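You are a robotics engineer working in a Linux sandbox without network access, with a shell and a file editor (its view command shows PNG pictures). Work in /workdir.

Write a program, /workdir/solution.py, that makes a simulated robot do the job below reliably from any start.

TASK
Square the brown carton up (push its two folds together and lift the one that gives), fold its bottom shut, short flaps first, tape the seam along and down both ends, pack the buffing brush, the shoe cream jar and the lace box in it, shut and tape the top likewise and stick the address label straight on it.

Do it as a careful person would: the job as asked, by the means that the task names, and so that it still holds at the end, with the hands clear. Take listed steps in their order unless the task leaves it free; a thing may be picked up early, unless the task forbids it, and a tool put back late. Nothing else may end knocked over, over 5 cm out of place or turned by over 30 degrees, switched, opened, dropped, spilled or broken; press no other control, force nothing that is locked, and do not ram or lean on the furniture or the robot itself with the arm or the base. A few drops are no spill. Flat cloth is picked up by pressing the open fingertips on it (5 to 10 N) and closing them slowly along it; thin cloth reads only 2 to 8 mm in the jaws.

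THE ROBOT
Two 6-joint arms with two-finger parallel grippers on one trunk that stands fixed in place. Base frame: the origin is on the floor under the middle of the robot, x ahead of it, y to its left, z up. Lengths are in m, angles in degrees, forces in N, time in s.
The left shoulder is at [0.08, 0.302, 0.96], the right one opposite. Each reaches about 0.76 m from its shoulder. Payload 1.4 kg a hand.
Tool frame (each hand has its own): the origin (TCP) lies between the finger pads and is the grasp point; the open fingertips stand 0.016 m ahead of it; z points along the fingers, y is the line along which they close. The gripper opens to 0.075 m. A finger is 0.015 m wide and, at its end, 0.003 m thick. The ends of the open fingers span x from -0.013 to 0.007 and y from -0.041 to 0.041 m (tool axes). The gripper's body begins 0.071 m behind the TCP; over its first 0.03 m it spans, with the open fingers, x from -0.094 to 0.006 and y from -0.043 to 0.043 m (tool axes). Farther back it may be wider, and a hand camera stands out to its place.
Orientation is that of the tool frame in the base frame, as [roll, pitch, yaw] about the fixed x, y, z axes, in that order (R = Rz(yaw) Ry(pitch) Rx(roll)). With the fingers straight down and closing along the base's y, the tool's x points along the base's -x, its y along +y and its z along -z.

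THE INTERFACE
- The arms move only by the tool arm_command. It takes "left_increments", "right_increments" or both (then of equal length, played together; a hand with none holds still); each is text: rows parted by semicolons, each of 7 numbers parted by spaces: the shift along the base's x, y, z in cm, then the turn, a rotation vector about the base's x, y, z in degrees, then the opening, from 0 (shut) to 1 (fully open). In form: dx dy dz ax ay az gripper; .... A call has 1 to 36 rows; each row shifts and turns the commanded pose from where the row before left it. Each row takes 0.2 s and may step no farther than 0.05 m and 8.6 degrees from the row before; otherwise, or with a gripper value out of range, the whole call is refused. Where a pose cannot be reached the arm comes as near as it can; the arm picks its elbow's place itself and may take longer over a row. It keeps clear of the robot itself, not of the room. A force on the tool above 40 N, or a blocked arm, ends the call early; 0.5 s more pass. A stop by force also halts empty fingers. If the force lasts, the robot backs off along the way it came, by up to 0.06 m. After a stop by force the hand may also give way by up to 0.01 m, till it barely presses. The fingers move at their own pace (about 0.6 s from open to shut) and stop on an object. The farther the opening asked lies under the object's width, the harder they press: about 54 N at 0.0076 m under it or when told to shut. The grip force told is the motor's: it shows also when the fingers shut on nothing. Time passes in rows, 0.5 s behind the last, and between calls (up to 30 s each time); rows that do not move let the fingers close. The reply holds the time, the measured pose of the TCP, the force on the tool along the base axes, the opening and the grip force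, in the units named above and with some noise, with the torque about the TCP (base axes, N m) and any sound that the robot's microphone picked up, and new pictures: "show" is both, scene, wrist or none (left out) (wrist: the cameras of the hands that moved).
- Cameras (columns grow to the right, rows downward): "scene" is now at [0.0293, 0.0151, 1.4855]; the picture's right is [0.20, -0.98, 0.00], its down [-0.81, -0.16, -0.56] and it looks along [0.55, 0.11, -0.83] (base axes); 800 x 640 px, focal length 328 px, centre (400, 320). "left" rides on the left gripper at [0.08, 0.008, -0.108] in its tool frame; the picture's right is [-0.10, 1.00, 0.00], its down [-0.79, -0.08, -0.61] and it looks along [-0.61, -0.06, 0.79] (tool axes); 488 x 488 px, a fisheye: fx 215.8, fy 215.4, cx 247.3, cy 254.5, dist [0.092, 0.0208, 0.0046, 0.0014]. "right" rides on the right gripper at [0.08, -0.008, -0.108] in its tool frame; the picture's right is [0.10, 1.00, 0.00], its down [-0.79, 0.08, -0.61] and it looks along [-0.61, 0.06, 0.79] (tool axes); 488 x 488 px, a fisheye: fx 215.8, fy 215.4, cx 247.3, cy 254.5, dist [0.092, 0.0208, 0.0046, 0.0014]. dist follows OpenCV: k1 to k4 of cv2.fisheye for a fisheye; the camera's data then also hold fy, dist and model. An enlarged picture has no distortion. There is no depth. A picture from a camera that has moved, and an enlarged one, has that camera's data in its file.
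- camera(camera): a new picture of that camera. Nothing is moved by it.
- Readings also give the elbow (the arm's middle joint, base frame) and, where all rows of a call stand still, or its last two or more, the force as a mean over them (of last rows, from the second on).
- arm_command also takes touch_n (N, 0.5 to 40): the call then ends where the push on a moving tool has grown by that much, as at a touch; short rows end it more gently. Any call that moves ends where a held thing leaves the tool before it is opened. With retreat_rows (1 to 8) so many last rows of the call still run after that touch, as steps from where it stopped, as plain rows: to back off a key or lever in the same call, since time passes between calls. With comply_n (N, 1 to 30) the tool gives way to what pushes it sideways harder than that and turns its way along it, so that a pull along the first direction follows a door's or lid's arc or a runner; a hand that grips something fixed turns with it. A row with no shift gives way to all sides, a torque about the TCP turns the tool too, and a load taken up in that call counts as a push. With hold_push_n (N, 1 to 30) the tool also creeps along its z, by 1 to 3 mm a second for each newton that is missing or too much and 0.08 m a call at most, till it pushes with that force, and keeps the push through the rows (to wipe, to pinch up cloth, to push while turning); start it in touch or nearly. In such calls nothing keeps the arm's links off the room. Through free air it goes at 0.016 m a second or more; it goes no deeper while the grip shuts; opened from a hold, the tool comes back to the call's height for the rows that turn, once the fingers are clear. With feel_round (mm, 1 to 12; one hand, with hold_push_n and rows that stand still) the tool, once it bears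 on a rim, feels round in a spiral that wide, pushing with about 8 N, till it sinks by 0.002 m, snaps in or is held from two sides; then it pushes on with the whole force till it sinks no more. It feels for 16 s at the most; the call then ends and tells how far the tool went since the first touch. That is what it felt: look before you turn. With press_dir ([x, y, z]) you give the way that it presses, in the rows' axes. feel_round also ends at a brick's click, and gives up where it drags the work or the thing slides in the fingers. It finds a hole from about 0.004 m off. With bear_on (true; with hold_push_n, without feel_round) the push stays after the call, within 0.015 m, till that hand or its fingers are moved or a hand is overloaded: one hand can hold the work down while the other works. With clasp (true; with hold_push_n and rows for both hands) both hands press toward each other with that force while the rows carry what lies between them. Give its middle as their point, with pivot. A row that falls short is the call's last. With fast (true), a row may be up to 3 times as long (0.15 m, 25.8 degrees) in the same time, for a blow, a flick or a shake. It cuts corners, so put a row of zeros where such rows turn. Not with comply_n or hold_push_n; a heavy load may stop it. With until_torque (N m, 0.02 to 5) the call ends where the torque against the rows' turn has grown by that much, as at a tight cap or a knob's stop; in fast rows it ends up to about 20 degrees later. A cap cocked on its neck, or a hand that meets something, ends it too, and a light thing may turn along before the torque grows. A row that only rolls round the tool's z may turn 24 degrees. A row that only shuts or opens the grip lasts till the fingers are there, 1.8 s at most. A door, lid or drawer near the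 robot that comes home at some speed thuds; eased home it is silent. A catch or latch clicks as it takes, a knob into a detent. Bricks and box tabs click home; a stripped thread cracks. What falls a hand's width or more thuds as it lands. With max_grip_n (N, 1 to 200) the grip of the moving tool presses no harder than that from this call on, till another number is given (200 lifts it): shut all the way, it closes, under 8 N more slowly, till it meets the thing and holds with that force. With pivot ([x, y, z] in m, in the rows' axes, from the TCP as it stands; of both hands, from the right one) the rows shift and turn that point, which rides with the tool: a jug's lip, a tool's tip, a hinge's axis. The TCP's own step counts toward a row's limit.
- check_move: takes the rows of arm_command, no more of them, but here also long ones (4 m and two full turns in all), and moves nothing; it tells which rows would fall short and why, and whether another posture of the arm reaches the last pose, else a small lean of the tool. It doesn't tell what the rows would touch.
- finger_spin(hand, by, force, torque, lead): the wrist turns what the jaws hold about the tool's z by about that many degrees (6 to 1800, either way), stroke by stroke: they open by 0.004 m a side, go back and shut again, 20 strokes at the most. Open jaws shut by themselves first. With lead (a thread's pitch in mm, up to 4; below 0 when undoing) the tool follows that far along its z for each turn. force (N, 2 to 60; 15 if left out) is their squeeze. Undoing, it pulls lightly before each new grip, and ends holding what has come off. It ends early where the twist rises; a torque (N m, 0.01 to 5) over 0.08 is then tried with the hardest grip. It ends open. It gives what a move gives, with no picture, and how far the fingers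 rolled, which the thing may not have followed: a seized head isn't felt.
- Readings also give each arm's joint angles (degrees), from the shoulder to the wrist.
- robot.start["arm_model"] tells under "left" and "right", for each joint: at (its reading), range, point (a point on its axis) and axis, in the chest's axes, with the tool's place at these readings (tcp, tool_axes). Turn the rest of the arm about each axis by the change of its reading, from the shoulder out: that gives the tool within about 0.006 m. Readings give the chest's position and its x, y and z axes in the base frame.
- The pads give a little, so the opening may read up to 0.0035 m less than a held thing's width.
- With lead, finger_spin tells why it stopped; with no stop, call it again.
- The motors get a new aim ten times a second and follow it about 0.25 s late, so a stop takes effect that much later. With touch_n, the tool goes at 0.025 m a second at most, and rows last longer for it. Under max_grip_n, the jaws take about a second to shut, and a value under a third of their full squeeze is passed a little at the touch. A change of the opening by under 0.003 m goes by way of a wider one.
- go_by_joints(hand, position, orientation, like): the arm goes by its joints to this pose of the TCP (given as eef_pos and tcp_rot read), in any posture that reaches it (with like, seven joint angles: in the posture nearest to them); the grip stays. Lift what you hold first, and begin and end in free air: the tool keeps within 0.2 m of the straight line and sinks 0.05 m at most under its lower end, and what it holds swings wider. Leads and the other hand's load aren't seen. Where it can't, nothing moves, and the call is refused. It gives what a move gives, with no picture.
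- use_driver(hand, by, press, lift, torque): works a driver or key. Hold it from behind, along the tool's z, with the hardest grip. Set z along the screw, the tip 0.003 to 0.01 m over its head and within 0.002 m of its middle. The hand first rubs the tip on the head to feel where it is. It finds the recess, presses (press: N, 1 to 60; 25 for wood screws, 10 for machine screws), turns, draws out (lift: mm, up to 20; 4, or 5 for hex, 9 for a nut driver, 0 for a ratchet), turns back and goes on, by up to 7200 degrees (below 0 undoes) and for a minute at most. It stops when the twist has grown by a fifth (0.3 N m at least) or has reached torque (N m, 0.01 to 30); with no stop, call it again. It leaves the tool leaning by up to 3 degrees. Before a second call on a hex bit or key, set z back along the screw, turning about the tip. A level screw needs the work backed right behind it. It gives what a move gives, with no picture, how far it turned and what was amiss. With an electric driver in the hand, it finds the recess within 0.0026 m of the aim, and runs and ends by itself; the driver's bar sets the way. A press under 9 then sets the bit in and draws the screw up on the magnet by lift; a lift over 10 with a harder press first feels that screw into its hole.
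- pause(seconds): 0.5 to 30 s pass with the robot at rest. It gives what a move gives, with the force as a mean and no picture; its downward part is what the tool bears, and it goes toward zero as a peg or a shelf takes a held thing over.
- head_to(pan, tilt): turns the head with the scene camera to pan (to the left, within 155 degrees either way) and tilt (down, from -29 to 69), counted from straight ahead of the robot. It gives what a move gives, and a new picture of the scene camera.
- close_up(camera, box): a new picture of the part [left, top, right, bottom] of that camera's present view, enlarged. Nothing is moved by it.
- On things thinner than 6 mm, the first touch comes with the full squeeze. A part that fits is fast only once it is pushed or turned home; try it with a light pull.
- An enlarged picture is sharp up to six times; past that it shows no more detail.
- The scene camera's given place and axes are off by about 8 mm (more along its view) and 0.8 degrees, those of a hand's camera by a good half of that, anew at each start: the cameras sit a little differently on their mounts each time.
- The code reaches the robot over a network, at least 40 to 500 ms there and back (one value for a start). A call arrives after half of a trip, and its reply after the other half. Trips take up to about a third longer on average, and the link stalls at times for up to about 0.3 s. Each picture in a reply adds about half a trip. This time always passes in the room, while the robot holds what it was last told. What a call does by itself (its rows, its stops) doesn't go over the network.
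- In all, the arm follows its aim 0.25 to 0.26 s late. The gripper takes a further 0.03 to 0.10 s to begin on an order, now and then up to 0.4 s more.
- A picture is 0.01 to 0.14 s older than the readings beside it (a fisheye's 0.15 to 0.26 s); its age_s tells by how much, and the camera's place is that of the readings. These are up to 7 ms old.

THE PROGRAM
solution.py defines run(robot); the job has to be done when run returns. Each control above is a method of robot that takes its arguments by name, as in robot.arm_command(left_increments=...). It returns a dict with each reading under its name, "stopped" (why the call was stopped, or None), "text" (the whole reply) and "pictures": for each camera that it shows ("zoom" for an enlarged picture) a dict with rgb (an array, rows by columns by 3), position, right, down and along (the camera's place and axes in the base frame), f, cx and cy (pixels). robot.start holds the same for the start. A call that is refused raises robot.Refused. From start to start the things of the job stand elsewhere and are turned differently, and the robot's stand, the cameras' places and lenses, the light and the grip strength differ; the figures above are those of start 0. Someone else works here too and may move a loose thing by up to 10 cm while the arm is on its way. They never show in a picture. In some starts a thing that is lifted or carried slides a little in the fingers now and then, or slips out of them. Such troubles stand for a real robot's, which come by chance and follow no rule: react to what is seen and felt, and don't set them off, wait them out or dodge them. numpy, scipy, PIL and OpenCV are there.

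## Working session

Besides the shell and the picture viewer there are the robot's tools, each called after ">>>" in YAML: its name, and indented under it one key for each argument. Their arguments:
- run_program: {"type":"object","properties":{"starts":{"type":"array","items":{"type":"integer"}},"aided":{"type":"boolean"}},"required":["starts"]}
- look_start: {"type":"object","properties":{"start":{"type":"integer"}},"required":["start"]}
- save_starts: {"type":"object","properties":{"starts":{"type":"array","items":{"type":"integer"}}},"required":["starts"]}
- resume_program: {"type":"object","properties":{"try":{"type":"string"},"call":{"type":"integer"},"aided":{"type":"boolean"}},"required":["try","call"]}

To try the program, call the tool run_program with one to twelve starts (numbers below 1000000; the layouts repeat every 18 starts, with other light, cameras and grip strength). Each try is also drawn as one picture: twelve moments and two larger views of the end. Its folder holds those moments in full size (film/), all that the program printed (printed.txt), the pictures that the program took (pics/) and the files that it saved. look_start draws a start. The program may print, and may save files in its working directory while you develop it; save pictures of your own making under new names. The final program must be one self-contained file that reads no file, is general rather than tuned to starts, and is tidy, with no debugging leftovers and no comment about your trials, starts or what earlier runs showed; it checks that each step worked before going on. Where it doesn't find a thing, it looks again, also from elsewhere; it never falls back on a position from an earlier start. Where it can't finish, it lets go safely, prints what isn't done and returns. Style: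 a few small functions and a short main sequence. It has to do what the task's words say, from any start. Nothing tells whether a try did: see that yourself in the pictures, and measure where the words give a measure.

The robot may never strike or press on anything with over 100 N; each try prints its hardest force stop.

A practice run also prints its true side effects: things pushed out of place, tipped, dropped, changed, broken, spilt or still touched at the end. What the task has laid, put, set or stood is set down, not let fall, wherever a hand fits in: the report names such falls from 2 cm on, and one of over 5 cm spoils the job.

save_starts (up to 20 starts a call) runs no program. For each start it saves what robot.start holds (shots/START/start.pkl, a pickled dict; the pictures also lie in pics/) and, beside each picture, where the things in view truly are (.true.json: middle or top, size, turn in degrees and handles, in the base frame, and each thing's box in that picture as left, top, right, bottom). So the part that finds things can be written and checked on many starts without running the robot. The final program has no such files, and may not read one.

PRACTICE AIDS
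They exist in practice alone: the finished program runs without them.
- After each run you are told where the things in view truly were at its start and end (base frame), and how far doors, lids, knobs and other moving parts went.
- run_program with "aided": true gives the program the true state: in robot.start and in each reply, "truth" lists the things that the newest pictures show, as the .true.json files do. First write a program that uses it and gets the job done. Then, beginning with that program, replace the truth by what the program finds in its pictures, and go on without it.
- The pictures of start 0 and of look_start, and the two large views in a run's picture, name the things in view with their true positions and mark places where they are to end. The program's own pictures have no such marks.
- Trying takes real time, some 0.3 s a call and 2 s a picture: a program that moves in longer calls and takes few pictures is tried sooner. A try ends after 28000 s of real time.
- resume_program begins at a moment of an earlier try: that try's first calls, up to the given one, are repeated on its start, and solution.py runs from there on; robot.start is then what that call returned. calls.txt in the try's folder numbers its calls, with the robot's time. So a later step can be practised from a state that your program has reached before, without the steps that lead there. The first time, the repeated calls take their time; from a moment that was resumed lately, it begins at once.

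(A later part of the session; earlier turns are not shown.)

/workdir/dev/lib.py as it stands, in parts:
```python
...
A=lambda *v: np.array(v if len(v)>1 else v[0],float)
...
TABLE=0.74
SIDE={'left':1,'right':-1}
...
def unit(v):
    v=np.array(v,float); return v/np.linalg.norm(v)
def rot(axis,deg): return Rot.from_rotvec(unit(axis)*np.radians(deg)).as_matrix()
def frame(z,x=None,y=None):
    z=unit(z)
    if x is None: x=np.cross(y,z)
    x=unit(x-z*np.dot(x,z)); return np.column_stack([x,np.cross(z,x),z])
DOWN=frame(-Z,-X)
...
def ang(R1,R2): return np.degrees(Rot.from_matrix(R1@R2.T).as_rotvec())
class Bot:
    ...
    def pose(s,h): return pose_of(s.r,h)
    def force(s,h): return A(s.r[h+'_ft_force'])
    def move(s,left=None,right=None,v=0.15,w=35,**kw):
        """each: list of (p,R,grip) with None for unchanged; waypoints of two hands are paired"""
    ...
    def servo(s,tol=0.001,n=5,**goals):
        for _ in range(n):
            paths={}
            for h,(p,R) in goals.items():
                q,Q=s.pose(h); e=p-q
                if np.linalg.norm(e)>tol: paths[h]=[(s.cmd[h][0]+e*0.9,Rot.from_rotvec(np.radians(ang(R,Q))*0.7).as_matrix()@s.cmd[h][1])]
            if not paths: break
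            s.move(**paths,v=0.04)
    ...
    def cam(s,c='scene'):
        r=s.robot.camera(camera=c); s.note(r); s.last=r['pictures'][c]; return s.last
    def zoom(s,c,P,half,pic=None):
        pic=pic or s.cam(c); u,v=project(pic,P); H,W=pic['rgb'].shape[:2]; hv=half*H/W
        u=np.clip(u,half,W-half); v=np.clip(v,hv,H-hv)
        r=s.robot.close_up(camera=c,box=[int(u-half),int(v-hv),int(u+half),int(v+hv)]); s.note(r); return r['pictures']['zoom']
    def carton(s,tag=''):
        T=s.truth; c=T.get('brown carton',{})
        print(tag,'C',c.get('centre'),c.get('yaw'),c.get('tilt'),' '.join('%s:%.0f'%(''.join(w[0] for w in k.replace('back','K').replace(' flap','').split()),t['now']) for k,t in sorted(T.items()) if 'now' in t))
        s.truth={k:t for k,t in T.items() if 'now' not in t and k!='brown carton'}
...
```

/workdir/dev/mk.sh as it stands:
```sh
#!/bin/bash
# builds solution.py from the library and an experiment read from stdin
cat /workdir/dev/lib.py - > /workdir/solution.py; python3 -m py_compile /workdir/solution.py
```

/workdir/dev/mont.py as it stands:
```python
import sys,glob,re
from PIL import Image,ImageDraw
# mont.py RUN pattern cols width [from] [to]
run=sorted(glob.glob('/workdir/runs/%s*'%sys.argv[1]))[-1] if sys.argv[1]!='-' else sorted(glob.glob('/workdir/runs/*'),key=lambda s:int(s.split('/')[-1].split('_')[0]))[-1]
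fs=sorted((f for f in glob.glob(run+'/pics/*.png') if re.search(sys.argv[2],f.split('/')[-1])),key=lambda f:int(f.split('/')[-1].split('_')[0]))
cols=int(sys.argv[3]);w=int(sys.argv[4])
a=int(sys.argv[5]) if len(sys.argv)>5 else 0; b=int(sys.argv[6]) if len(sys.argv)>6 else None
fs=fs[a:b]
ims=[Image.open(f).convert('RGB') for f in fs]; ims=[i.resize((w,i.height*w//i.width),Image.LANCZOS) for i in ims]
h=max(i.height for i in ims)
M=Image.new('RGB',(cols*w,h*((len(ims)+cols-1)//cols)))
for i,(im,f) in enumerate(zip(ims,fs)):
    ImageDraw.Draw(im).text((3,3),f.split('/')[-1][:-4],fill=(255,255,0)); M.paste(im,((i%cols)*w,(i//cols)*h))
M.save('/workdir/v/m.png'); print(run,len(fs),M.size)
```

View /workdir/v/a.png

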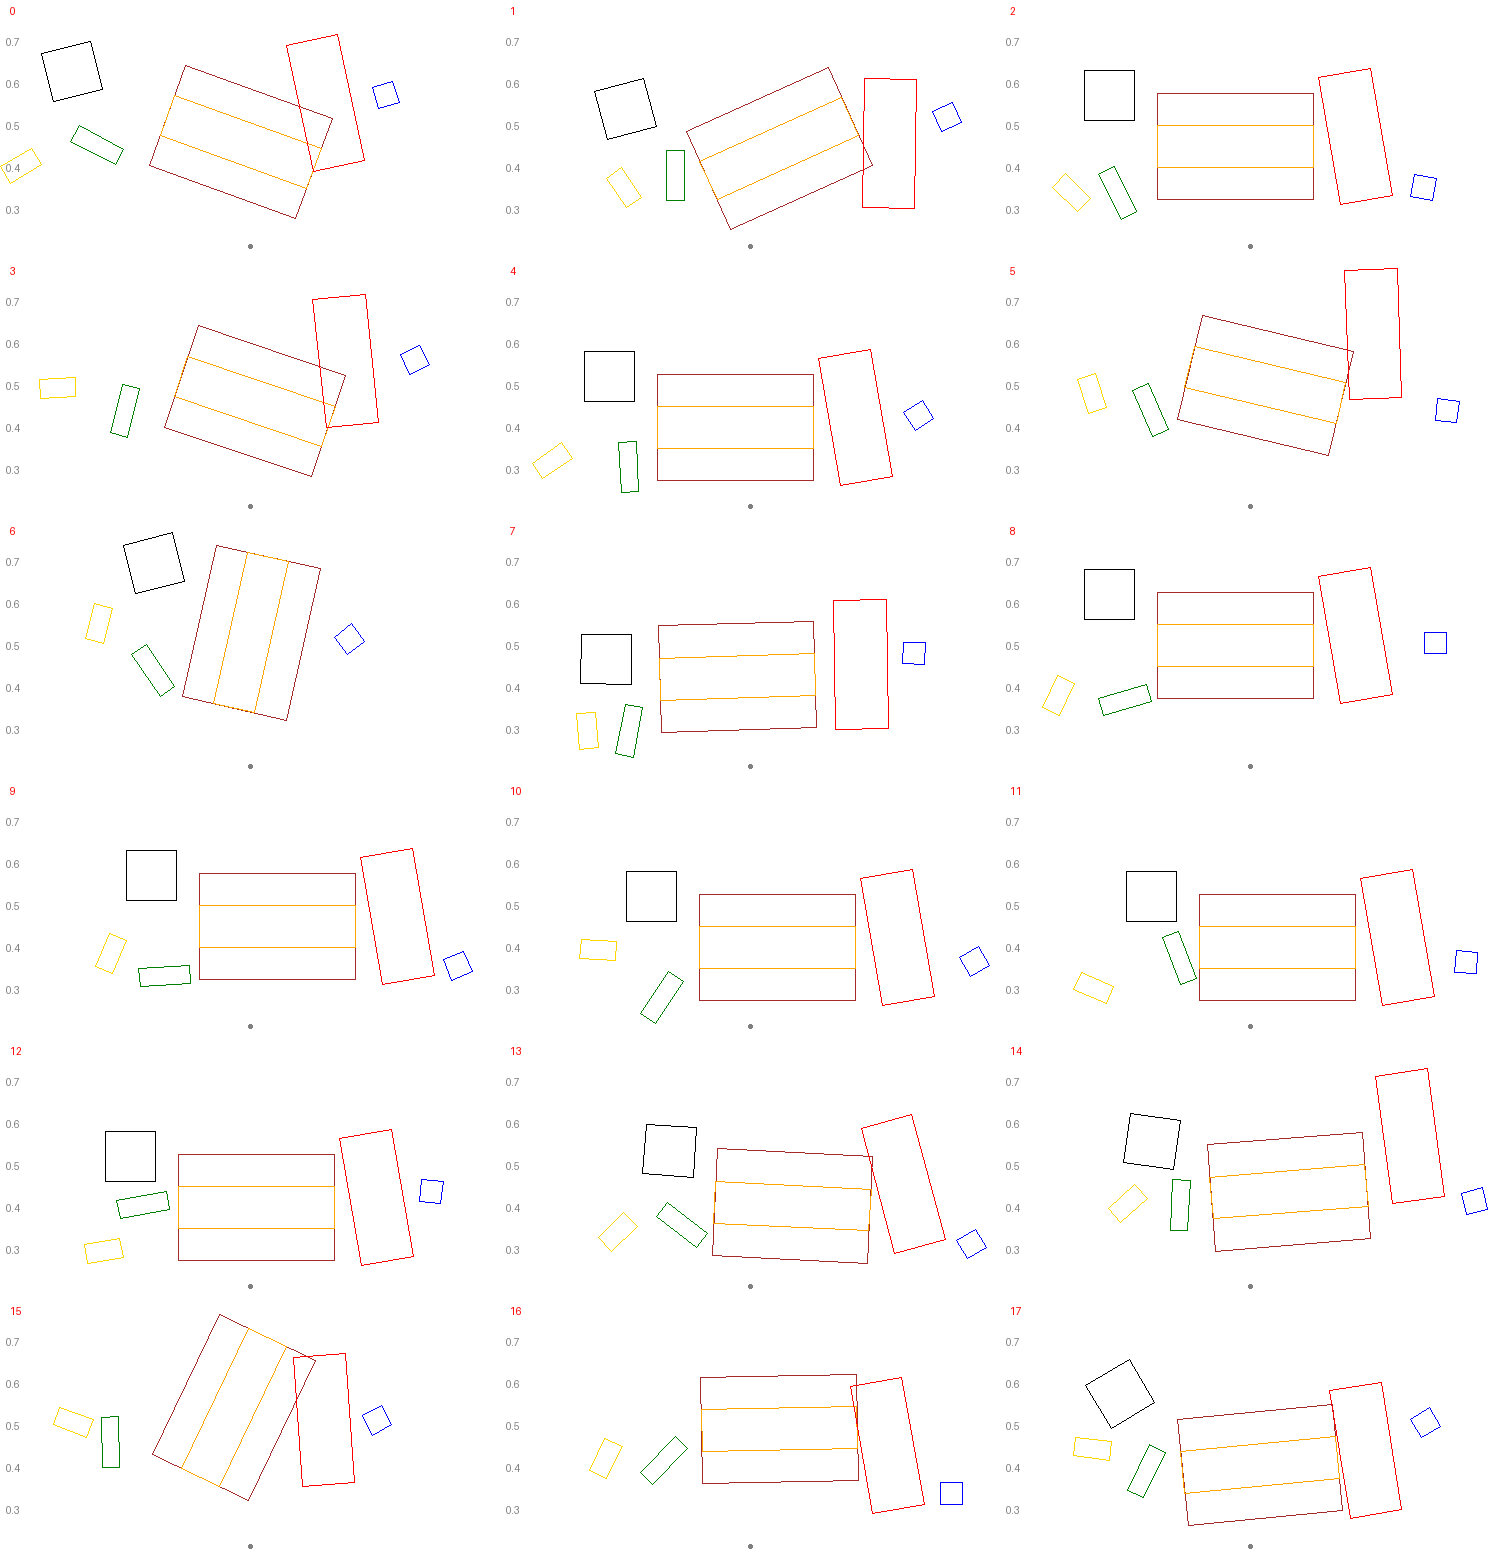

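```bash
cd /workdir; python3 - <<'E'
s=open('dev/lib.py').read()
s=s.replace("'%s:%.0f'%(''.join","'%s:%.1f'%(''.join")
s+='''
def flat_frame(b):
    """truth: left fold, right fold (on the centre line), away axis, left axis"""
    b.cam('scene'); w=b.truth['back wall']; a=-A(w['axis']); a[2]=0; a=unit(a); l=np.cross(Z,a); r=A(w['pivot']); r[2]=TABLE
    return r+l*0.37,r,a,l
'''
open('dev/lib.py','w').write(s)
E
dev/mk.sh <<'E'
def run(robot):
    b=Bot(robot); al=15
    b.move(left=[(A(0.36,0.25,0.9),DOWN,1)],right=[(A(0.36,-0.35,0.9),DOWN,1)])
    z0={}
    for hL,hR in ((2,9),(2,6),(2,11),(4,8),(0,13)):
        L,Rr,a,l=flat_frame(b); F={'left':L,'right':Rr}
        R={h:rot(a,-s*al)@frame(-Z,-a) for h,s in SIDE.items()}
        off={h:R[h]@A(-0.003,s*0.0375,0.016) for h,s in SIDE.items()}
        tip=lambda h: b.pose(h)[0]+b.pose(h)[1]@A(-0.003,SIDE[h]*0.0375,0.016)
        P={h:F[h]+s*l*0.014-off[h] for h,s in SIDE.items()}
        b.move(**{h:[(P[h]+Z*0.03,R[h],1)] for h in SIDE}); b.servo(**{h:(P[h]+Z*0.025,R[h]) for h in SIDE},n=2)
        if not z0:
            for k in range(3):
                b.move(**{h:[(b.cmd[h][0]-Z*(0.025 if k==0 else 0.007),)] for h in SIDE},v=0.03); print('down',[tip(h)[2] for h in SIDE])
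            z0={h:tip(h)[2] for h in SIDE}
            b.move(**{h:[(b.cmd[h][0]+Z*0.03,)] for h in SIDE})
        H={'left':z0['left']+hL/1e3,'right':z0['right']+hR/1e3}
        b.servo(**{h:(P[h]+Z*(H[h]-TABLE),R[h]) for h in SIDE},n=5,tol=0.0007)
        for k in range(12):
            step=0.006 if k<5 else 0.016
            go={}
            for h,s in SIDE.items():
                p,Q=b.cmd[h]; e=H[h]-tip(h)[2]
                go[h]=[(p-s*l*step+Z*e*0.8,Rot.from_rotvec(np.radians(ang(R[h],b.pose(h)[1]))*0.8).as_matrix()@Q)]
            ok=b.move(**go,v=0.05)
            print(k,' | '.join('in %.1f h %.1f F %.0f %.0f ang %.1f'%(-s*1e3*(tip(h)-F[h])@l,1e3*(tip(h)[2]-z0[h]),b.force(h)@l,b.force(h)[2],ang(b.pose(h)[1],R[h])@a) for h,s in SIDE.items())) if k%2 else 0
            if not ok or (tip('left')-tip('right'))@l<0.34: break
        b.cam('scene'); b.carton('trial %d %d'%(hL,hR))
        if (tip('left')-tip('right'))@l<0.34 : b.zoom('scene',(L+Rr)/2,130,b.last); return
        b.move(**{h:[(b.pose(h)[0]+s*l*0.012,R[h]),(b.pose(h)[0]+s*l*0.012+Z*0.05,)] for h,s in SIDE.items()})
E
```

```text
(no output)
```

>>> run_program:
  starts: [14]
  aided: true

```text
start 14: the program ran to its end; ended at 135 s after 115 calls; force stops 0; side effects: care carton back is still touched; picture: runs/014_start14/film.png
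truly, at the start (base frame, m): buffing brush middle [0.392, 0.166, 0.757], turned -3.0 degrees; brown carton inside top [0.372, -0.023, 0.818], turned -85.0 degrees; shoe cream jar middle [0.402, -0.534, 0.76], turned -166.0 degrees; lace box middle [0.396, 0.291, 0.752], turned 132.0 degrees; address label middle [0.518, 0.237, 0.815], turned -98.0 degrees; brown carton back bottom flap middle [0.341, -0.176, 0.751], turned to 0.0 degrees (shut 90.0, open 0.0); brown carton front bottom flap middle [0.328, -0.027, 0.742], turned to 0.0 degrees (shut 90.0, open 0.0); brown carton left bottom flap middle [0.329, 0.009, 0.748], turned to 0.0 degrees (shut 90.0, open 0.0); brown carton back wall middle [0.429, -0.169, 0.751], turned to 178.0 degrees (shut 90.0, open 0.0); brown carton left wall middle [0.413, 0.016, 0.748], turned to 2.0 degrees (shut 90.0, open 0.0); brown carton back top flap middle [0.518, -0.161, 0.751], turned to 0.0 degrees (shut 90.0, open 0.0); brown carton front top flap middle [0.505, -0.012, 0.742], turned to 0.0 degrees (shut 90.0, open 0.0); brown carton left top flap middle [0.498, 0.023, 0.748], turned to 0.0 degrees (shut 90.0, open 0.0); label feeder middle [0.543, 0.233, 0.777], turned -98.0 degrees; red tape gun middle [0.556, -0.381, 0.769], turned 8.0 degrees; leaflet middle [0.736, -0.05, 0.873], turned -89.0 degrees
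truly, at the end (base frame, m): brown carton middle [0.419, 0.025, 0.742], turned -89.0 degrees; buffing brush middle [0.389, 0.184, 0.757], turned 6.0 degrees; brown carton inside top [0.374, 0.025, 0.819], turned -89.0 degrees; shoe cream jar middle [0.402, -0.534, 0.76], turned -166.0 degrees; lace box middle [0.396, 0.291, 0.752], turned 132.0 degrees; address label middle [0.518, 0.237, 0.815], turned -98.0 degrees; brown carton left wall middle [0.419, 0.061, 0.749], turned to 2.0 degrees (shut 90.0, open 0.0); brown carton back wall middle [0.42, -0.124, 0.751], turned to 178.0 degrees (shut 90.0, open 0.0); brown carton left bottom flap middle [0.334, 0.06, 0.749], turned to 0.0 degrees (shut 90.0, open 0.0); brown carton back bottom flap middle [0.332, -0.125, 0.751], turned to 0.0 degrees (shut 90.0, open 0.0); brown carton left top flap middle [0.504, 0.061, 0.749], turned to 0.0 degrees (shut 90.0, open 0.0); brown carton back top flap middle [0.509, -0.124, 0.751], turned to 0.0 degrees (shut 90.0, open 0.0); brown carton front bottom flap middle [0.33, 0.025, 0.742], turned to 0.1 degrees (shut 90.0, open 0.0); brown carton front top flap middle [0.508, 0.026, 0.742], turned to 0.1 degrees (shut 90.0, open 0.0); label feeder middle [0.543, 0.233, 0.777], turned -98.0 degrees; red tape gun middle [0.556, -0.381, 0.769], turned 8.0 degrees
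truly, parts that move: brown carton back bottom flap turns from 90 (shut) to 0 (open) degrees: 0 at the start, 0 to 0 on the way, 0 at the end; brown carton front bottom flap turns from 90 (shut) to 0 (open) degrees: 0 at the start, 0 to 0.1 on the way, 0.1 at the end; brown carton left bottom flap turns from 90 (shut) to 0 (open) degrees: 0 at the start, 0 to 0 on the way, 0 at the end; brown carton back wall turns from 90 (shut) to 0 (open) degrees: 178 at the start, 178 to 178 on the way, 178 at the end; brown carton left wall turns from 90 (shut) to 0 (open) degrees: 2 at the start, 2 to 2 on the way, 2 at the end; brown carton back top flap turns from 90 (shut) to 0 (open) degrees: 0 at the start, 0 to 0 on the way, 0 at the end; brown carton front top flap turns from 90 (shut) to 0 (open) degrees: 0 at the start, 0 to 0.1 on the way, 0.1 at the end; brown carton left top flap turns from 90 (shut) to 0 (open) degrees: 0 at the start, 0 to 0 on the way, 0 at the end
down [np.float64(0.7424267457280335), np.float64(0.7437261190825584)]
down [np.float64(0.7416267457280334), np.float64(0.7401199306452728)]
down [np.float64(0.7410267457280334), np.float64(0.7399199306452728)]
1 in -6.8 h 2.1 F 2 1 ang 0.5 | in -2.8 h 9.4 F -0 -1 ang 0.0
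3 in 1.6 h 1.9 F 2 2 ang 0.3 | in 8.2 h 8.5 F -2 -0 ang 0.0
5 in 4.2 h 1.0 F 7 4 ang 2.8 | in 10.0 h 8.5 F -5 0 ang -2.8
7 in 6.6 h 0.2 F 11 6 ang 4.1 | in 12.3 h 8.6 F -12 2 ang -3.6
9 in 8.6 h -0.3 F 18 11 ang 4.0 | in 14.2 h 8.5 F -18 3 ang -4.3
11 in 10.8 h -1.0 F 25 17 ang 4.3 | in 16.3 h 8.1 F -24 7 ang -4.2
trial 2 9 C None None None Kb:0.0 Kt:0.0 Kw:178.0 fb:0.1 ft:0.0 lb:0.0 lt:0.0 lw:2.0
1 in -10.5 h 1.3 F 2 1 ang 1.0 | in -4.7 h 3.8 F -2 1 ang 0.1
3 in -4.8 h 1.7 F 3 3 ang 0.8 | in 6.2 h 5.0 F -1 -2 ang -0.2
5 in 1.2 h 0.8 F 9 4 ang 1.9 | in 12.9 h 6.5 F -5 1 ang -2.8
7 in 3.9 h 0.2 F 13 7 ang 3.8 | in 14.7 h 6.4 F -12 1 ang -4.0
9 in 6.2 h -0.6 F 21 11 ang 4.2 | in 16.8 h 6.2 F -18 7 ang -3.9
11 in 8.7 h -1.6 F 29 18 ang 4.2 | in 18.7 h 5.6 F -24 12 ang -4.1
trial 2 6 C None None None Kb:0.0 Kt:0.0 Kw:178.0 fb:0.1 ft:0.1 lb:0.0 lt:0.0 lw:2.0
1 in -8.8 h 1.0 F 3 2 ang 0.8 | in -6.4 h 10.1 F -1 -1 ang 0.1
3 in -5.7 h 1.3 F 4 3 ang 0.9 | in 6.3 h 10.0 F -1 -1 ang -0.1
5 in 0.2 h 0.8 F 8 5 ang 2.4 | in 13.5 h 10.7 F -5 -2 ang -2.4
7 in 2.8 h 0.1 F 13 6 ang 3.8 | in 15.1 h 10.6 F -10 -0 ang -3.9
9 in 5.1 h -0.5 F 17 11 ang 4.2 | in 17.1 h 10.4 F -17 4 ang -4.3
11 in 7.5 h -1.2 F 27 17 ang 4.2 | in 19.2 h 9.8 F -25 10 ang -4.2
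trial 2 11 C None None None Kb:0.0 Kt:0.0 Kw:178.0 fb:0.1 ft:0.1 lb:0.0 lt:0.0 lw:2.0
1 in -5.9 h 2.1 F 1 0 ang 0.5 | in -2.8 h 5.6 F -1 -1 ang 0.1
3 in 4.3 h 4.4 F 4 0 ang 0.4 | in 5.3 h 5.9 F -1 -2 ang -0.2
5 in 4.9 h 3.6 F 7 2 ang 3.3 | in 8.5 h 5.8 F -5 -2 ang -2.6
7 in 7.3 h 3.1 F 11 7 ang 3.9 | in 10.6 h 6.1 F -12 0 ang -4.0
9 in 9.7 h 2.4 F 16 11 ang 4.0 | in 12.3 h 5.9 F -18 2 ang -4.4
11 in 11.9 h 1.0 F 25 18 ang 4.4 | in 14.9 h 5.6 F -26 6 ang -4.6
trial 4 8 C None None None Kb:0.0 Kt:0.0 Kw:178.0 fb:0.1 ft:0.1 lb:0.0 lt:0.0 lw:2.0
1 in -7.7 h 0.1 F 2 7 ang 0.6 | in -4.5 h 12.5 F -0 1 ang 0.1
3 in -6.4 h -0.3 F 3 7 ang 1.4 | in 8.3 h 12.7 F -2 -0 ang 0.1
5 in -4.3 h -0.8 F 7 9 ang 2.7 | in 28.0 h 10.8 F -1 -2 ang 0.0
trial 0 13 C None None None Kb:0.0 Kt:0.0 Kw:178.0 fb:0.1 ft:0.1 lb:0.0 lt:0.0 lw:2.0
```

```bash
cd /workdir; dev/mk.sh <<'E'
def run(robot):
    b=Bot(robot); al=15
    b.move(left=[(A(0.36,0.25,0.9),DOWN,1)],right=[(A(0.36,-0.35,0.9),DOWN,1)])
    z0={'left':0.7412,'right':0.740}
    for hL,hR in ((3,9),(2,7),(4,11),(1,9)):
        L,Rr,a,l=flat_frame(b); F={'left':L,'right':Rr}
        R={h:rot(a,-s*al)@frame(-Z,-a) for h,s in SIDE.items()}
        off={h:R[h]@A(-0.003,s*0.0375,0.016) for h,s in SIDE.items()}
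        tip=lambda h: b.pose(h)[0]+b.pose(h)[1]@A(-0.003,SIDE[h]*0.0375,0.016)
        P={h:F[h]+s*l*0.012-off[h] for h,s in SIDE.items()}
        b.move(**{h:[(P[h]+Z*0.03,R[h],1)] for h in SIDE}); b.servo(**{h:(P[h]+Z*0.025,R[h]) for h in SIDE},n=2)
        H={'left':z0['left']+hL/1e3,'right':z0['right']+hR/1e3}
        b.servo(**{h:(P[h]+Z*(H[h]-TABLE),R[h]) for h in SIDE},n=5,tol=0.0007)
        for k in range(18):
            step=0.006 if k<4 else 0.02 if k<10 else 0.003
            if k>=10: H['right']+=0.004
            go={}
            for h,s in SIDE.items():
                p,Q=b.cmd[h]; e=H[h]-tip(h)[2]
                go[h]=[(p-s*l*step+Z*e*0.8,Rot.from_rotvec(np.radians(ang(R[h],b.pose(h)[1]))*0.8).as_matrix()@Q)]
            ok=b.move(**go,v=0.05)
            print(k,' | '.join('in %.1f h %.1f F %.0f %.0f'%(-s*1e3*(tip(h)-F[h])@l,1e3*(tip(h)[2]-z0[h]),b.force(h)@l,b.force(h)[2]) for h,s in SIDE.items())) if k%2 and k>8 else 0
            if not ok or (tip('left')-tip('right'))@l<0.31: break
        b.cam('scene'); b.carton('trial %d %d'%(hL,hR)); b.zoom('right',tip('right'),45); b.zoom('left',tip('left'),45)
        if (tip('left')-tip('right'))@l<0.31 : b.zoom('scene',(L+Rr)/2,130); return
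        b.move(**{h:[(b.pose(h)[0]+s*l*0.012,R[h]),(b.pose(h)[0]+s*l*0.012+Z*0.05,)] for h,s in SIDE.items()})
E
```

```text
(no output)
```

>>> run_program:
  starts: [14]
  aided: true

```text
start 14: the program ran to its end; ended at 105 s after 88 calls; force stops 6, the hardest at 42 N; side effects: none; picture: runs/015_start14/film.png
truly, at the start (base frame, m): buffing brush middle [0.392, 0.166, 0.757], turned -3.0 degrees; brown carton inside top [0.372, -0.023, 0.818], turned -85.0 degrees; shoe cream jar middle [0.402, -0.534, 0.76], turned -166.0 degrees; lace box middle [0.396, 0.291, 0.752], turned 132.0 degrees; address label middle [0.518, 0.237, 0.815], turned -98.0 degrees; brown carton back bottom flap middle [0.341, -0.176, 0.751], turned to 0.0 degrees (shut 90.0, open 0.0); brown carton front bottom flap middle [0.328, -0.027, 0.742], turned to 0.0 degrees (shut 90.0, open 0.0); brown carton left bottom flap middle [0.329, 0.009, 0.748], turned to 0.0 degrees (shut 90.0, open 0.0); brown carton back wall middle [0.429, -0.169, 0.751], turned to 178.0 degrees (shut 90.0, open 0.0); brown carton left wall middle [0.413, 0.016, 0.748], turned to 2.0 degrees (shut 90.0, open 0.0); brown carton back top flap middle [0.518, -0.161, 0.751], turned to 0.0 degrees (shut 90.0, open 0.0); brown carton front top flap middle [0.505, -0.012, 0.742], turned to 0.0 degrees (shut 90.0, open 0.0); brown carton left top flap middle [0.498, 0.023, 0.748], turned to 0.0 degrees (shut 90.0, open 0.0); label feeder middle [0.543, 0.233, 0.777], turned -98.0 degrees; red tape gun middle [0.556, -0.381, 0.769], turned 8.0 degrees; leaflet middle [0.736, -0.05, 0.873], turned -89.0 degrees
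truly, at the end (base frame, m): buffing brush middle [0.399, 0.139, 0.757], turned 7.0 degrees; brown carton inside top [0.361, 0.007, 0.818], turned -84.0 degrees; shoe cream jar middle [0.402, -0.534, 0.76], turned -166.0 degrees; lace box middle [0.396, 0.312, 0.752], turned 141.0 degrees; address label middle [0.512, 0.252, 0.815], turned -107.0 degrees; brown carton right wall middle [0.423, -0.173, 0.744], turned to 2.0 degrees (shut 90.0, open 0.0); brown carton back wall middle [0.42, -0.138, 0.751], turned to 178.0 degrees (shut 90.0, open 0.0); brown carton left wall middle [0.402, 0.047, 0.748], turned to 2.0 degrees (shut 90.0, open 0.0); brown carton right bottom flap middle [0.338, -0.181, 0.744], turned to 0.0 degrees (shut 90.0, open 0.0); brown carton left bottom flap middle [0.317, 0.038, 0.748], turned to 0.0 degrees (shut 90.0, open 0.0); brown carton back bottom flap middle [0.331, -0.146, 0.751], turned to 0.1 degrees (shut 90.0, open 0.0); brown carton back top flap middle [0.508, -0.129, 0.751], turned to 0.1 degrees (shut 90.0, open 0.0); brown carton left top flap middle [0.486, 0.055, 0.748], turned to 0.0 degrees (shut 90.0, open 0.0); brown carton front bottom flap middle [0.317, 0.003, 0.742], turned to 0.0 degrees (shut 90.0, open 0.0); brown carton front top flap middle [0.494, 0.02, 0.742], turned to 0.0 degrees (shut 90.0, open 0.0); label feeder middle [0.537, 0.244, 0.777], turned -107.0 degrees
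truly, parts that move: brown carton back bottom flap turns from 90 (shut) to 0 (open) degrees: 0 at the start, 0 to 0.1 on the way, 0.1 at the end; brown carton front bottom flap turns from 90 (shut) to 0 (open) degrees: 0 at the start, 0 to 0.1 on the way, 0 at the end; brown carton left bottom flap turns from 90 (shut) to 0 (open) degrees: 0 at the start, 0 to 0 on the way, 0 at the end; brown carton back wall turns from 90 (shut) to 0 (open) degrees: 178 at the start, 178 to 178 on the way, 178 at the end; brown carton left wall turns from 90 (shut) to 0 (open) degrees: 2 at the start, 2 to 2 on the way, 2 at the end; brown carton back top flap turns from 90 (shut) to 0 (open) degrees: 0 at the start, 0 to 0.1 on the way, 0.1 at the end; brown carton front top flap turns from 90 (shut) to 0 (open) degrees: 0 at the start, 0 to 0.1 on the way, 0 at the end; brown carton left top flap turns from 90 (shut) to 0 (open) degrees: 0 at the start, 0 to 0 on the way, 0 at the end
9 in 12.1 h -0.9 F 29 14 | in 15.2 h 7.7 F -24 10
11 in 12.8 h -1.0 F 21 19 | in 16.0 h 7.5 F -24 14
13 in 4.0 h 1.6 F -0 4 | in 8.5 h 19.3 F -2 -2
15 in 4.6 h 2.0 F 2 2 | in 9.9 h 31.0 F -3 -3
17 in 5.1 h 2.0 F 4 3 | in 10.8 h 38.1 F -4 -2
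trial 3 9 C None None None Kb:0.0 Kt:0.0 Kw:178.0 fb:0.1 ft:0.1 lb:0.0 lt:0.0 lw:2.0
   >> ['stopped in row 3 (left hand): the force on the tool passed its limit at 40 N (the readings are from after the stop); the commanded pose is now the measured one']
trial 2 7 C [0.402, 0.021, 0.746] -84.0 2 Kb:0.1 Kt:0.1 Kw:178.0 fb:0.0 ft:0.0 lb:0.0 lt:0.0 lw:2.0 rb:0.0 rw:2.0
   >> ['stopped in row 2 (left hand): the force on the tool passed its limit at 41 N (the readings are from after the stop); the commanded pose is now the measured one']
   >> ['stopped in row 3 (left hand): the force on the tool passed its limit at 40 N (the readings are from after the stop); the commanded pose is now the measured one']
trial 4 11 C [0.405, 0.012, 0.742] -84.0 0 Kb:0.1 Kt:0.1 Kw:178.0 fb:0.0 ft:0.0 lb:0.0 lt:0.0 lw:2.0
   >> ['stopped in row 4 (left hand): the force on the tool passed its limit at 40 N (the readings are from after the stop); the commanded pose is now the measured one']
   >> ['stopped in row 3 (left hand): the force on the tool passed its limit at 42 N (the readings are from after the stop); the commanded pose is now the measured one']
   >> ['stopped in row 3 (left hand): the force on the tool passed its limit at 42 N (the readings are from after the stop); the commanded pose is now the measured one']
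trial 1 9 C [0.405, 0.012, 0.742] -84.0 0 Kb:0.1 Kt:0.1 Kw:178.0 fb:0.0 ft:0.0 lb:0.0 lt:0.0 lw:2.0 rb:0.0 rw:2.0
```

```bash
cd /workdir; python3 dev/mont.py - 'zoom' 4 320
```

```text
/workdir/runs/015_start14 8 (1280, 640)
```

View /workdir/v/m.png

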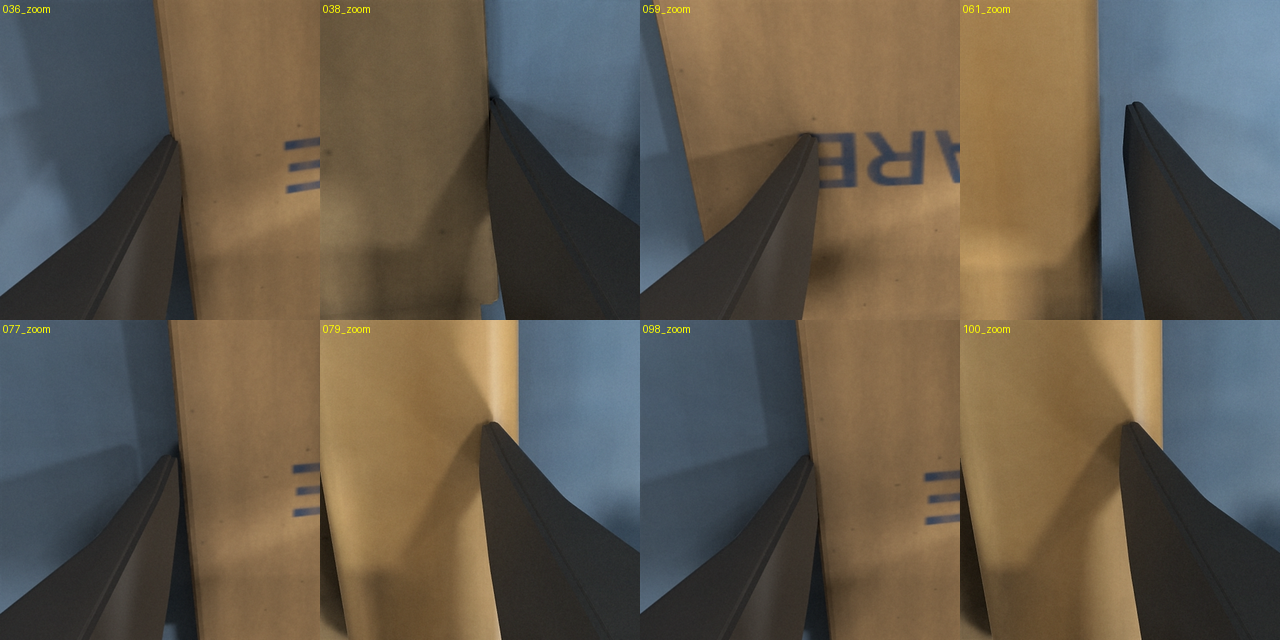

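```bash
cd /workdir; head -12 runs/015_start14/printed.txt | cut -c1-250; sed -n 20,34p runs/015_start14/calls.txt | cut -c1-260
```

```text
9 in 12.1 h -0.9 F 29 14 | in 15.2 h 7.7 F -24 10
11 in 12.8 h -1.0 F 21 19 | in 16.0 h 7.5 F -24 14
13 in 4.0 h 1.6 F -0 4 | in 8.5 h 19.3 F -2 -2
15 in 4.6 h 2.0 F 2 2 | in 9.9 h 31.0 F -3 -3
17 in 5.1 h 2.0 F 4 3 | in 10.8 h 38.1 F -4 -2
trial 3 9 C None None None Kb:0.0 Kt:0.0 Kw:178.0 fb:0.1 ft:0.1 lb:0.0 lt:0.0 lw:2.0
   >> ['stopped in row 3 (left hand): the force on the tool passed its limit at 40 N (the readings are from after the stop); the commanded pose is now the measured one']
trial 2 7 C [0.402, 0.021, 0.746] -84.0 2 Kb:0.1 Kt:0.1 Kw:178.0 fb:0.0 ft:0.0 lb:0.0 lt:0.0 lw:2.0 rb:0.0 rw:2.0
   >> ['stopped in row 2 (left hand): the force on the tool passed its limit at 41 N (the readings are from after the stop); the commanded pose is now the measured one']
   >> ['stopped in row 3 (left hand): the force on the tool passed its limit at 40 N (the readings are from after the stop); the commanded pose is now the measured one']
trial 4 11 C [0.405, 0.012, 0.742] -84.0 0 Kb:0.1 Kt:0.1 Kw:178.0 fb:0.0 ft:0.0 lb:0.0 lt:0.0 lw:2.0
   >> ['stopped in row 4 (left hand): the force on the tool passed its limit at 40 N (the readings are from after the stop); the commanded pose is now the measured one']
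20 26.5 s arm_command
21 27.5 s arm_command
22 28.6 s arm_command
23 30.4 s arm_command
24 31.6 s arm_command
25 32.7 s arm_command
26 33.7 s arm_command
27 34.8 s arm_command
28 35.9 s arm_command
29 36.2 s camera
30 36.8 s camera
31 37.3 s close_up
32 37.8 s camera
33 38.4 s close_up
34 41.0 s arm_command
```

```bash
cd /workdir; dev/mk.sh <<'E'
def run(robot):
    b=Bot(robot); al=15
    b.move(left=[(A(0.36,0.25,0.9),DOWN,1)],right=[(A(0.36,-0.35,0.9),DOWN,1)])
    z0={'left':0.7412,'right':0.740}
    for hL,hR in ((3,9),(2,7),(4,11)):
        L,Rr,a,l=flat_frame(b); F={'left':L+a*0.02,'right':Rr+a*0.02}
        R={h:rot(a,-s*al)@frame(-Z,-a) for h,s in SIDE.items()}
        off={h:R[h]@A(-0.003,s*0.0375,0.016) for h,s in SIDE.items()}
        tip=lambda h: b.pose(h)[0]+b.pose(h)[1]@A(-0.003,SIDE[h]*0.0375,0.016)
        P={h:F[h]+s*l*0.010-off[h] for h,s in SIDE.items()}
        b.move(**{h:[(P[h]+Z*0.03,R[h],1)] for h in SIDE}); b.servo(**{h:(P[h]+Z*0.025,R[h]) for h in SIDE},n=2)
        H={'left':z0['left']+hL/1e3,'right':z0['right']+hR/1e3}
        b.servo(**{h:(P[h]+Z*(H[h]-TABLE),R[h]) for h in SIDE},n=5,tol=0.0007)
        for k in range(17):
            step=0.006 if k<4 else 0.02 if k<9 else 0.0
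            if k>=9: H['right']+=0.004
            go={}
            for h,s in SIDE.items():
                p,Q=b.cmd[h]; e=H[h]-tip(h)[2]
                go[h]=[(p-s*l*step+Z*e*0.8,Rot.from_rotvec(np.radians(ang(R[h],b.pose(h)[1]))*0.8).as_matrix()@Q)]
            ok=b.move(**go,v=0.05)
            print(k,' | '.join('in %.1f h %.1f F %.0f %.0f'%(-s*1e3*(tip(h)-F[h])@l,1e3*(tip(h)[2]-z0[h]),b.force(h)@l,b.force(h)[2]) for h,s in SIDE.items())) if k%2==0 and k>7 else 0
            if not ok or (tip('left')-tip('right'))@l<0.31: break
        b.cam('scene'); b.carton('trial %d %d'%(hL,hR)); b.zoom('right',tip('right'),45); b.zoom('left',tip('left'),45)
        if (tip('left')-tip('right'))@l<0.31 : b.zoom('scene',(L+Rr)/2,130); return
        b.move(**{h:[(b.pose(h)[0]+s*l*0.004,R[h]),(b.pose(h)[0]+s*l*0.012+Z*0.05,)] for h,s in SIDE.items()},v=0.06)
E
```

```text
(no output)
```

>>> run_program:
  starts: [14]
  aided: true

```text
start 14: the program ran to its end; ended at 115 s after 97 calls; force stops 0; side effects: none; picture: runs/016_start14/film.png
truly, at the start (base frame, m): buffing brush middle [0.392, 0.166, 0.757], turned -3.0 degrees; brown carton inside top [0.372, -0.023, 0.818], turned -85.0 degrees; shoe cream jar middle [0.402, -0.534, 0.76], turned -166.0 degrees; lace box middle [0.396, 0.291, 0.752], turned 132.0 degrees; address label middle [0.518, 0.237, 0.815], turned -98.0 degrees; brown carton back bottom flap middle [0.341, -0.176, 0.751], turned to 0.0 degrees (shut 90.0, open 0.0); brown carton front bottom flap middle [0.328, -0.027, 0.742], turned to 0.0 degrees (shut 90.0, open 0.0); brown carton left bottom flap middle [0.329, 0.009, 0.748], turned to 0.0 degrees (shut 90.0, open 0.0); brown carton back wall middle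 [0.429, -0.169, 0.751], turned to 178.0 degrees (shut 90.0, open 0.0); brown carton left wall middle [0.413, 0.016, 0.748], turned to 2.0 degrees (shut 90.0, open 0.0); brown carton back top flap middle [0.518, -0.161, 0.751], turned to 0.0 degrees (shut 90.0, open 0.0); brown carton front top flap middle [0.505, -0.012, 0.742], turned to 0.0 degrees (shut 90.0, open 0.0); brown carton left top flap middle [0.498, 0.023, 0.748], turned to 0.0 degrees (shut 90.0, open 0.0); label feeder middle [0.543, 0.233, 0.777], turned -98.0 degrees; red tape gun middle [0.556, -0.381, 0.769], turned 8.0 degrees; leaflet middle [0.736, -0.05, 0.873], turned -89.0 degrees
truly, at the end (base frame, m): brown carton middle [0.416, 0.0, 0.742], turned -85.0 degrees; buffing brush middle [0.391, 0.168, 0.757], turned -1.0 degrees; brown carton inside top [0.371, -0.004, 0.819], turned -85.0 degrees; shoe cream jar middle [0.402, -0.534, 0.76], turned -166.0 degrees; lace box middle [0.396, 0.291, 0.752], turned 132.0 degrees; address label middle [0.518, 0.237, 0.815], turned -98.0 degrees; brown carton left wall middle [0.413, 0.035, 0.748], turned to 2.0 degrees (shut 90.0, open 0.0); brown carton left top flap middle [0.497, 0.043, 0.748], turned to 0.0 degrees (shut 90.0, open 0.0); brown carton left bottom flap middle [0.328, 0.028, 0.748], turned to 0.0 degrees (shut 90.0, open 0.0); brown carton back wall middle [0.429, -0.149, 0.751], turned to 178.0 degrees (shut 90.0, open 0.0); brown carton front top flap middle [0.504, 0.008, 0.742], turned to 0.1 degrees (shut 90.0, open 0.0); brown carton front bottom flap middle [0.327, -0.008, 0.742], turned to -0.0 degrees (shut 90.0, open 0.0); brown carton right bottom flap middle [0.347, -0.192, 0.744], turned to -0.0 degrees (shut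 90.0, open 0.0); brown carton back top flap middle [0.518, -0.141, 0.751], turned to 0.3 degrees (shut 90.0, open 0.0); brown carton back bottom flap middle [0.341, -0.157, 0.751], turned to 0.3 degrees (shut 90.0, open 0.0); label feeder middle [0.543, 0.233, 0.777], turned -98.0 degrees
truly, parts that move: brown carton back bottom flap turns from 90 (shut) to 0 (open) degrees: 0 at the start, 0 to 0.3 on the way, 0.3 at the end; brown carton front bottom flap turns from 90 (shut) to 0 (open) degrees: 0 at the start, 0 to 0 on the way, -0 at the end; brown carton left bottom flap turns from 90 (shut) to 0 (open) degrees: 0 at the start, 0 to 0 on the way, 0 at the end; brown carton back wall turns from 90 (shut) to 0 (open) degrees: 178 at the start, 172.7 to 178 on the way, 178 at the end; brown carton left wall turns from 90 (shut) to 0 (open) degrees: 2 at the start, 2 to 7.4 on the way, 2 at the end; brown carton back top flap turns from 90 (shut) to 0 (open) degrees: 0 at the start, 0 to 0.3 on the way, 0.3 at the end; brown carton front top flap turns from 90 (shut) to 0 (open) degrees: 0 at the start, 0 to 0.1 on the way, 0.1 at the end; brown carton left top flap turns from 90 (shut) to 0 (open) degrees: 0 at the start, 0 to 0 on the way, 0 at the end
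8 in 10.7 h 0.1 F 16 10 | in 15.2 h 6.1 F -21 2
10 in 10.8 h 0.1 F 15 15 | in 15.3 h 6.1 F -18 2
12 in 10.4 h 0.4 F 18 14 | in 15.6 h 18.0 F -19 -2
14 in 10.2 h 1.1 F 15 12 | in 16.4 h 32.3 F -19 -0
16 in 10.2 h 1.4 F 21 12 | in 16.9 h 39.2 F -20 -2
trial 3 9 C None None None Kb:0.0 Kt:0.0 Kw:178.0 fb:0.0 ft:0.1 lb:0.0 lt:0.0 lw:2.0
8 in 8.7 h -1.2 F 25 12 | in 16.4 h 6.5 F -21 6
10 in 8.7 h -0.7 F 15 17 | in 16.8 h 6.4 F -19 6
12 in 8.2 h -0.2 F 21 17 | in 16.9 h 8.8 F -19 -2
14 in 8.4 h 0.3 F 18 19 | in 17.7 h 29.9 F -18 -1
16 in 8.6 h 0.5 F 20 16 | in 18.2 h 37.4 F -17 -1
trial 2 7 C [0.416, -0.004, 0.751] -85.0 5 Kb:0.1 Kt:0.1 Kw:178.0 fb:0.0 ft:0.1 lb:0.0 lt:0.0 lw:2.0 rb:-0.0 rt:-0.0 rw:2.0
8 in 13.2 h 1.6 F 22 14 | in 11.9 h 8.6 F -22 2
10 in 13.5 h 1.8 F 17 19 | in 12.2 h 8.9 F -19 1
12 in 13.2 h 2.1 F 17 17 | in 13.1 h 20.2 F -19 -1
14 in 13.2 h 2.6 F 18 18 | in 13.6 h 32.4 F -20 -2
16 in 13.0 h 2.9 F 20 14 | in 14.2 h 42.8 F -20 -1
trial 4 11 C [0.416, 0.0, 0.75] -85.0 4 Kb:0.2 Kt:0.2 Kw:175.7 fb:0.0 ft:0.1 lb:0.0 lt:0.0 lw:4.3 rb:-0.0 rt:-0.0 rw:4.3
```

```bash
cd /workdir; dev/mk.sh <<'E'
def run(robot):
    b=Bot(robot); al=15
    b.move(left=[(A(0.36,0.25,0.9),DOWN,1)],right=[(A(0.36,-0.35,0.9),DOWN,1)])
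    z0={'left':0.7412,'right':0.740}
    for hL,hR in ((4,11),(5,9),(6,11),(6,8),(3,11),(4,7),(2,10),(7,10)):
        L,Rr,a,l=flat_frame(b); F={'left':L+a*0.02,'right':Rr+a*0.02}
        R={h:rot(a,-s*al)@frame(-Z,-a) for h,s in SIDE.items()}
        off={h:R[h]@A(-0.003,s*0.0375,0.016) for h,s in SIDE.items()}
        tip=lambda h: b.pose(h)[0]+b.pose(h)[1]@A(-0.003,SIDE[h]*0.0375,0.016)
        P={h:F[h]+s*l*(0.007 if s>0 else 0.014)-off[h] for h,s in SIDE.items()}
        b.move(**{h:[(P[h]+Z*0.03,R[h],1)] for h in SIDE}); b.servo(**{h:(P[h]+Z*0.025,R[h]) for h in SIDE},n=2)
        H={'left':z0['left']+hL/1e3,'right':z0['right']+hR/1e3}
        b.servo(**{h:(P[h]+Z*(H[h]-TABLE),R[h]) for h in SIDE},n=5,tol=0.0007)
        log='%d %d:'%(hL,hR)
        for k in range(14):
            step=0.006 if k<4 else 0.0225 if k<8 else 0.0
            if k>=8: H['right']+=0.006
            go={}
            for h,s in SIDE.items():
                p,Q=b.cmd[h]; e=H[h]-tip(h)[2]
                if 3<k<8 or (k>=8 and s>0): e=0
                go[h]=[(p-s*l*step+Z*e*0.8,Rot.from_rotvec(np.radians(ang(R[h],b.pose(h)[1]))*0.8).as_matrix()@Q)]
            ok=b.move(**go,v=0.05)
            if k in(2,3,7,13): log+=' [%.1f %.1f F%.0f %.0f]'%(*(1e3*(tip(h)[2]-z0[h]) for h in SIDE),*(b.force(h)@l for h in SIDE))
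            if not ok or (tip('left')-tip('right'))@l<0.31: break
        for i in range(3):
            b.cam('scene'); log+=' %.1f'%b.truth['left wall']['now']; robot.pause(seconds=2)
        print(log)
        b.move(**{h:[(b.pose(h)[0]+s*l*0.004,R[h]),(b.pose(h)[0]+s*l*0.012+Z*0.05,)] for h,s in SIDE.items()},v=0.06)
        b.cam('scene'); th=b.truth['left wall']['now']
        if th>3: print('rest',th); return
E
```

```text
(no output)
```

>>> run_program:
  starts: [14]
  aided: true

```text
start 14: the program ran to its end; ended at 325 s after 240 calls; force stops 0; side effects: none; picture: runs/017_start14/film.png
truly, at the start (base frame, m): buffing brush middle [0.392, 0.166, 0.757], turned -3.0 degrees; brown carton inside top [0.372, -0.023, 0.818], turned -85.0 degrees; shoe cream jar middle [0.402, -0.534, 0.76], turned -166.0 degrees; lace box middle [0.396, 0.291, 0.752], turned 132.0 degrees; address label middle [0.518, 0.237, 0.815], turned -98.0 degrees; brown carton back bottom flap middle [0.341, -0.176, 0.751], turned to 0.0 degrees (shut 90.0, open 0.0); brown carton front bottom flap middle [0.328, -0.027, 0.742], turned to 0.0 degrees (shut 90.0, open 0.0); brown carton left bottom flap middle [0.329, 0.009, 0.748], turned to 0.0 degrees (shut 90.0, open 0.0); brown carton back wall middle [0.429, -0.169, 0.751], turned to 178.0 degrees (shut 90.0, open 0.0); brown carton left wall middle [0.413, 0.016, 0.748], turned to 2.0 degrees (shut 90.0, open 0.0); brown carton back top flap middle [0.518, -0.161, 0.751], turned to 0.0 degrees (shut 90.0, open 0.0); brown carton front top flap middle [0.505, -0.012, 0.742], turned to 0.0 degrees (shut 90.0, open 0.0); brown carton left top flap middle [0.498, 0.023, 0.748], turned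 to 0.0 degrees (shut 90.0, open 0.0); label feeder middle [0.543, 0.233, 0.777], turned -98.0 degrees; red tape gun middle [0.556, -0.381, 0.769], turned 8.0 degrees; leaflet middle [0.736, -0.05, 0.873], turned -89.0 degrees
truly, at the end (base frame, m): buffing brush middle [0.392, 0.166, 0.757], turned -3.0 degrees; brown carton inside top [0.36, 0.021, 0.818], turned -96.0 degrees; shoe cream jar middle [0.402, -0.534, 0.76], turned -166.0 degrees; lace box middle [0.396, 0.291, 0.752], turned 132.0 degrees; address label middle [0.518, 0.237, 0.815], turned -98.0 degrees; brown carton left wall middle [0.408, 0.051, 0.748], turned to 2.0 degrees (shut 90.0, open 0.0); brown carton left top flap middle [0.492, 0.043, 0.748], turned to 0.1 degrees (shut 90.0, open 0.0); brown carton back wall middle [0.389, -0.133, 0.751], turned to 178.0 degrees (shut 90.0, open 0.0); brown carton front top flap middle [0.493, 0.008, 0.742], turned to 0.1 degrees (shut 90.0, open 0.0); brown carton back top flap middle [0.478, -0.141, 0.751], turned to 0.4 degrees (shut 90.0, open 0.0); brown carton left bottom flap middle [0.323, 0.06, 0.748], turned to 0.1 degrees (shut 90.0, open 0.0); brown carton front bottom flap middle [0.316, 0.025, 0.742], turned to 0.1 degrees (shut 90.0, open 0.0); brown carton back bottom flap middle [0.301, -0.124, 0.751], turned to 0.5 degrees (shut 90.0, open 0.0); label feeder middle [0.543, 0.233, 0.777], turned -98.0 degrees; red tape gun middle [0.556, -0.381, 0.769], turned 8.0 degrees; leaflet middle [0.736, -0.05, 0.873], turned -89.0 degrees
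truly, parts that move: brown carton back bottom flap turns from 90 (shut) to 0 (open) degrees: 0 at the start, 0 to 0.5 on the way, 0.5 at the end; brown carton front bottom flap turns from 90 (shut) to 0 (open) degrees: 0 at the start, 0 to 0.1 on the way, 0.1 at the end; brown carton left bottom flap turns from 90 (shut) to 0 (open) degrees: 0 at the start, 0 to 0.1 on the way, 0.1 at the end; brown carton back wall turns from 90 (shut) to 0 (open) degrees: 178 at the start, 172.2 to 178 on the way, 178 at the end; brown carton left wall turns from 90 (shut) to 0 (open) degrees: 2 at the start, 2 to 7.8 on the way, 2 at the end; brown carton back top flap turns from 90 (shut) to 0 (open) degrees: 0 at the start, 0 to 0.5 on the way, 0.4 at the end; brown carton front top flap turns from 90 (shut) to 0 (open) degrees: 0 at the start, 0 to 0.1 on the way, 0.1 at the end; brown carton left top flap turns from 90 (shut) to 0 (open) degrees: 0 at the start, 0 to 0.1 on the way, 0.1 at the end
4 11: [3.9 9.7 F3 -1] [4.4 8.2 F5 -2] [0.1 9.3 F20 -20] [-0.2 42.2 F19 -18] 2.0 2.0 2.0
5 9: [4.4 7.3 F1 -1] [3.5 5.8 F4 -2] [0.2 5.9 F21 -19] [-0.1 38.5 F18 -17] 2.0 2.0 2.0
6 11: [5.3 7.9 F2 -2] [5.1 9.7 F2 -2] [2.2 8.3 F20 -19] [1.8 45.0 F18 -16] 3.6 3.6 3.5
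6 8: [5.3 7.7 F3 -1] [5.4 8.0 F3 -2] [2.0 7.4 F15 -19] [1.8 43.2 F17 -17] 3.3 3.3 3.3
3 11: [3.2 9.9 F3 -1] [2.4 10.0 F4 -3] [0.4 9.9 F22 -19] [-0.3 45.6 F17 -18] 2.0 2.0 2.0
4 7: [3.6 7.5 F0 -1] [2.2 7.1 F2 -1] [0.0 6.6 F16 -20] [-0.4 39.3 F18 -18] 2.0 2.0 2.0
2 10: [1.3 8.4 F3 -1] [1.5 8.4 F1 -1] [-0.9 7.8 F24 -20] [-0.8 42.7 F20 -17] 2.0 2.0 2.0
7 10: [8.3 10.2 F2 -1] [7.8 10.8 F3 -3] 2.0 2.0 2.0
```

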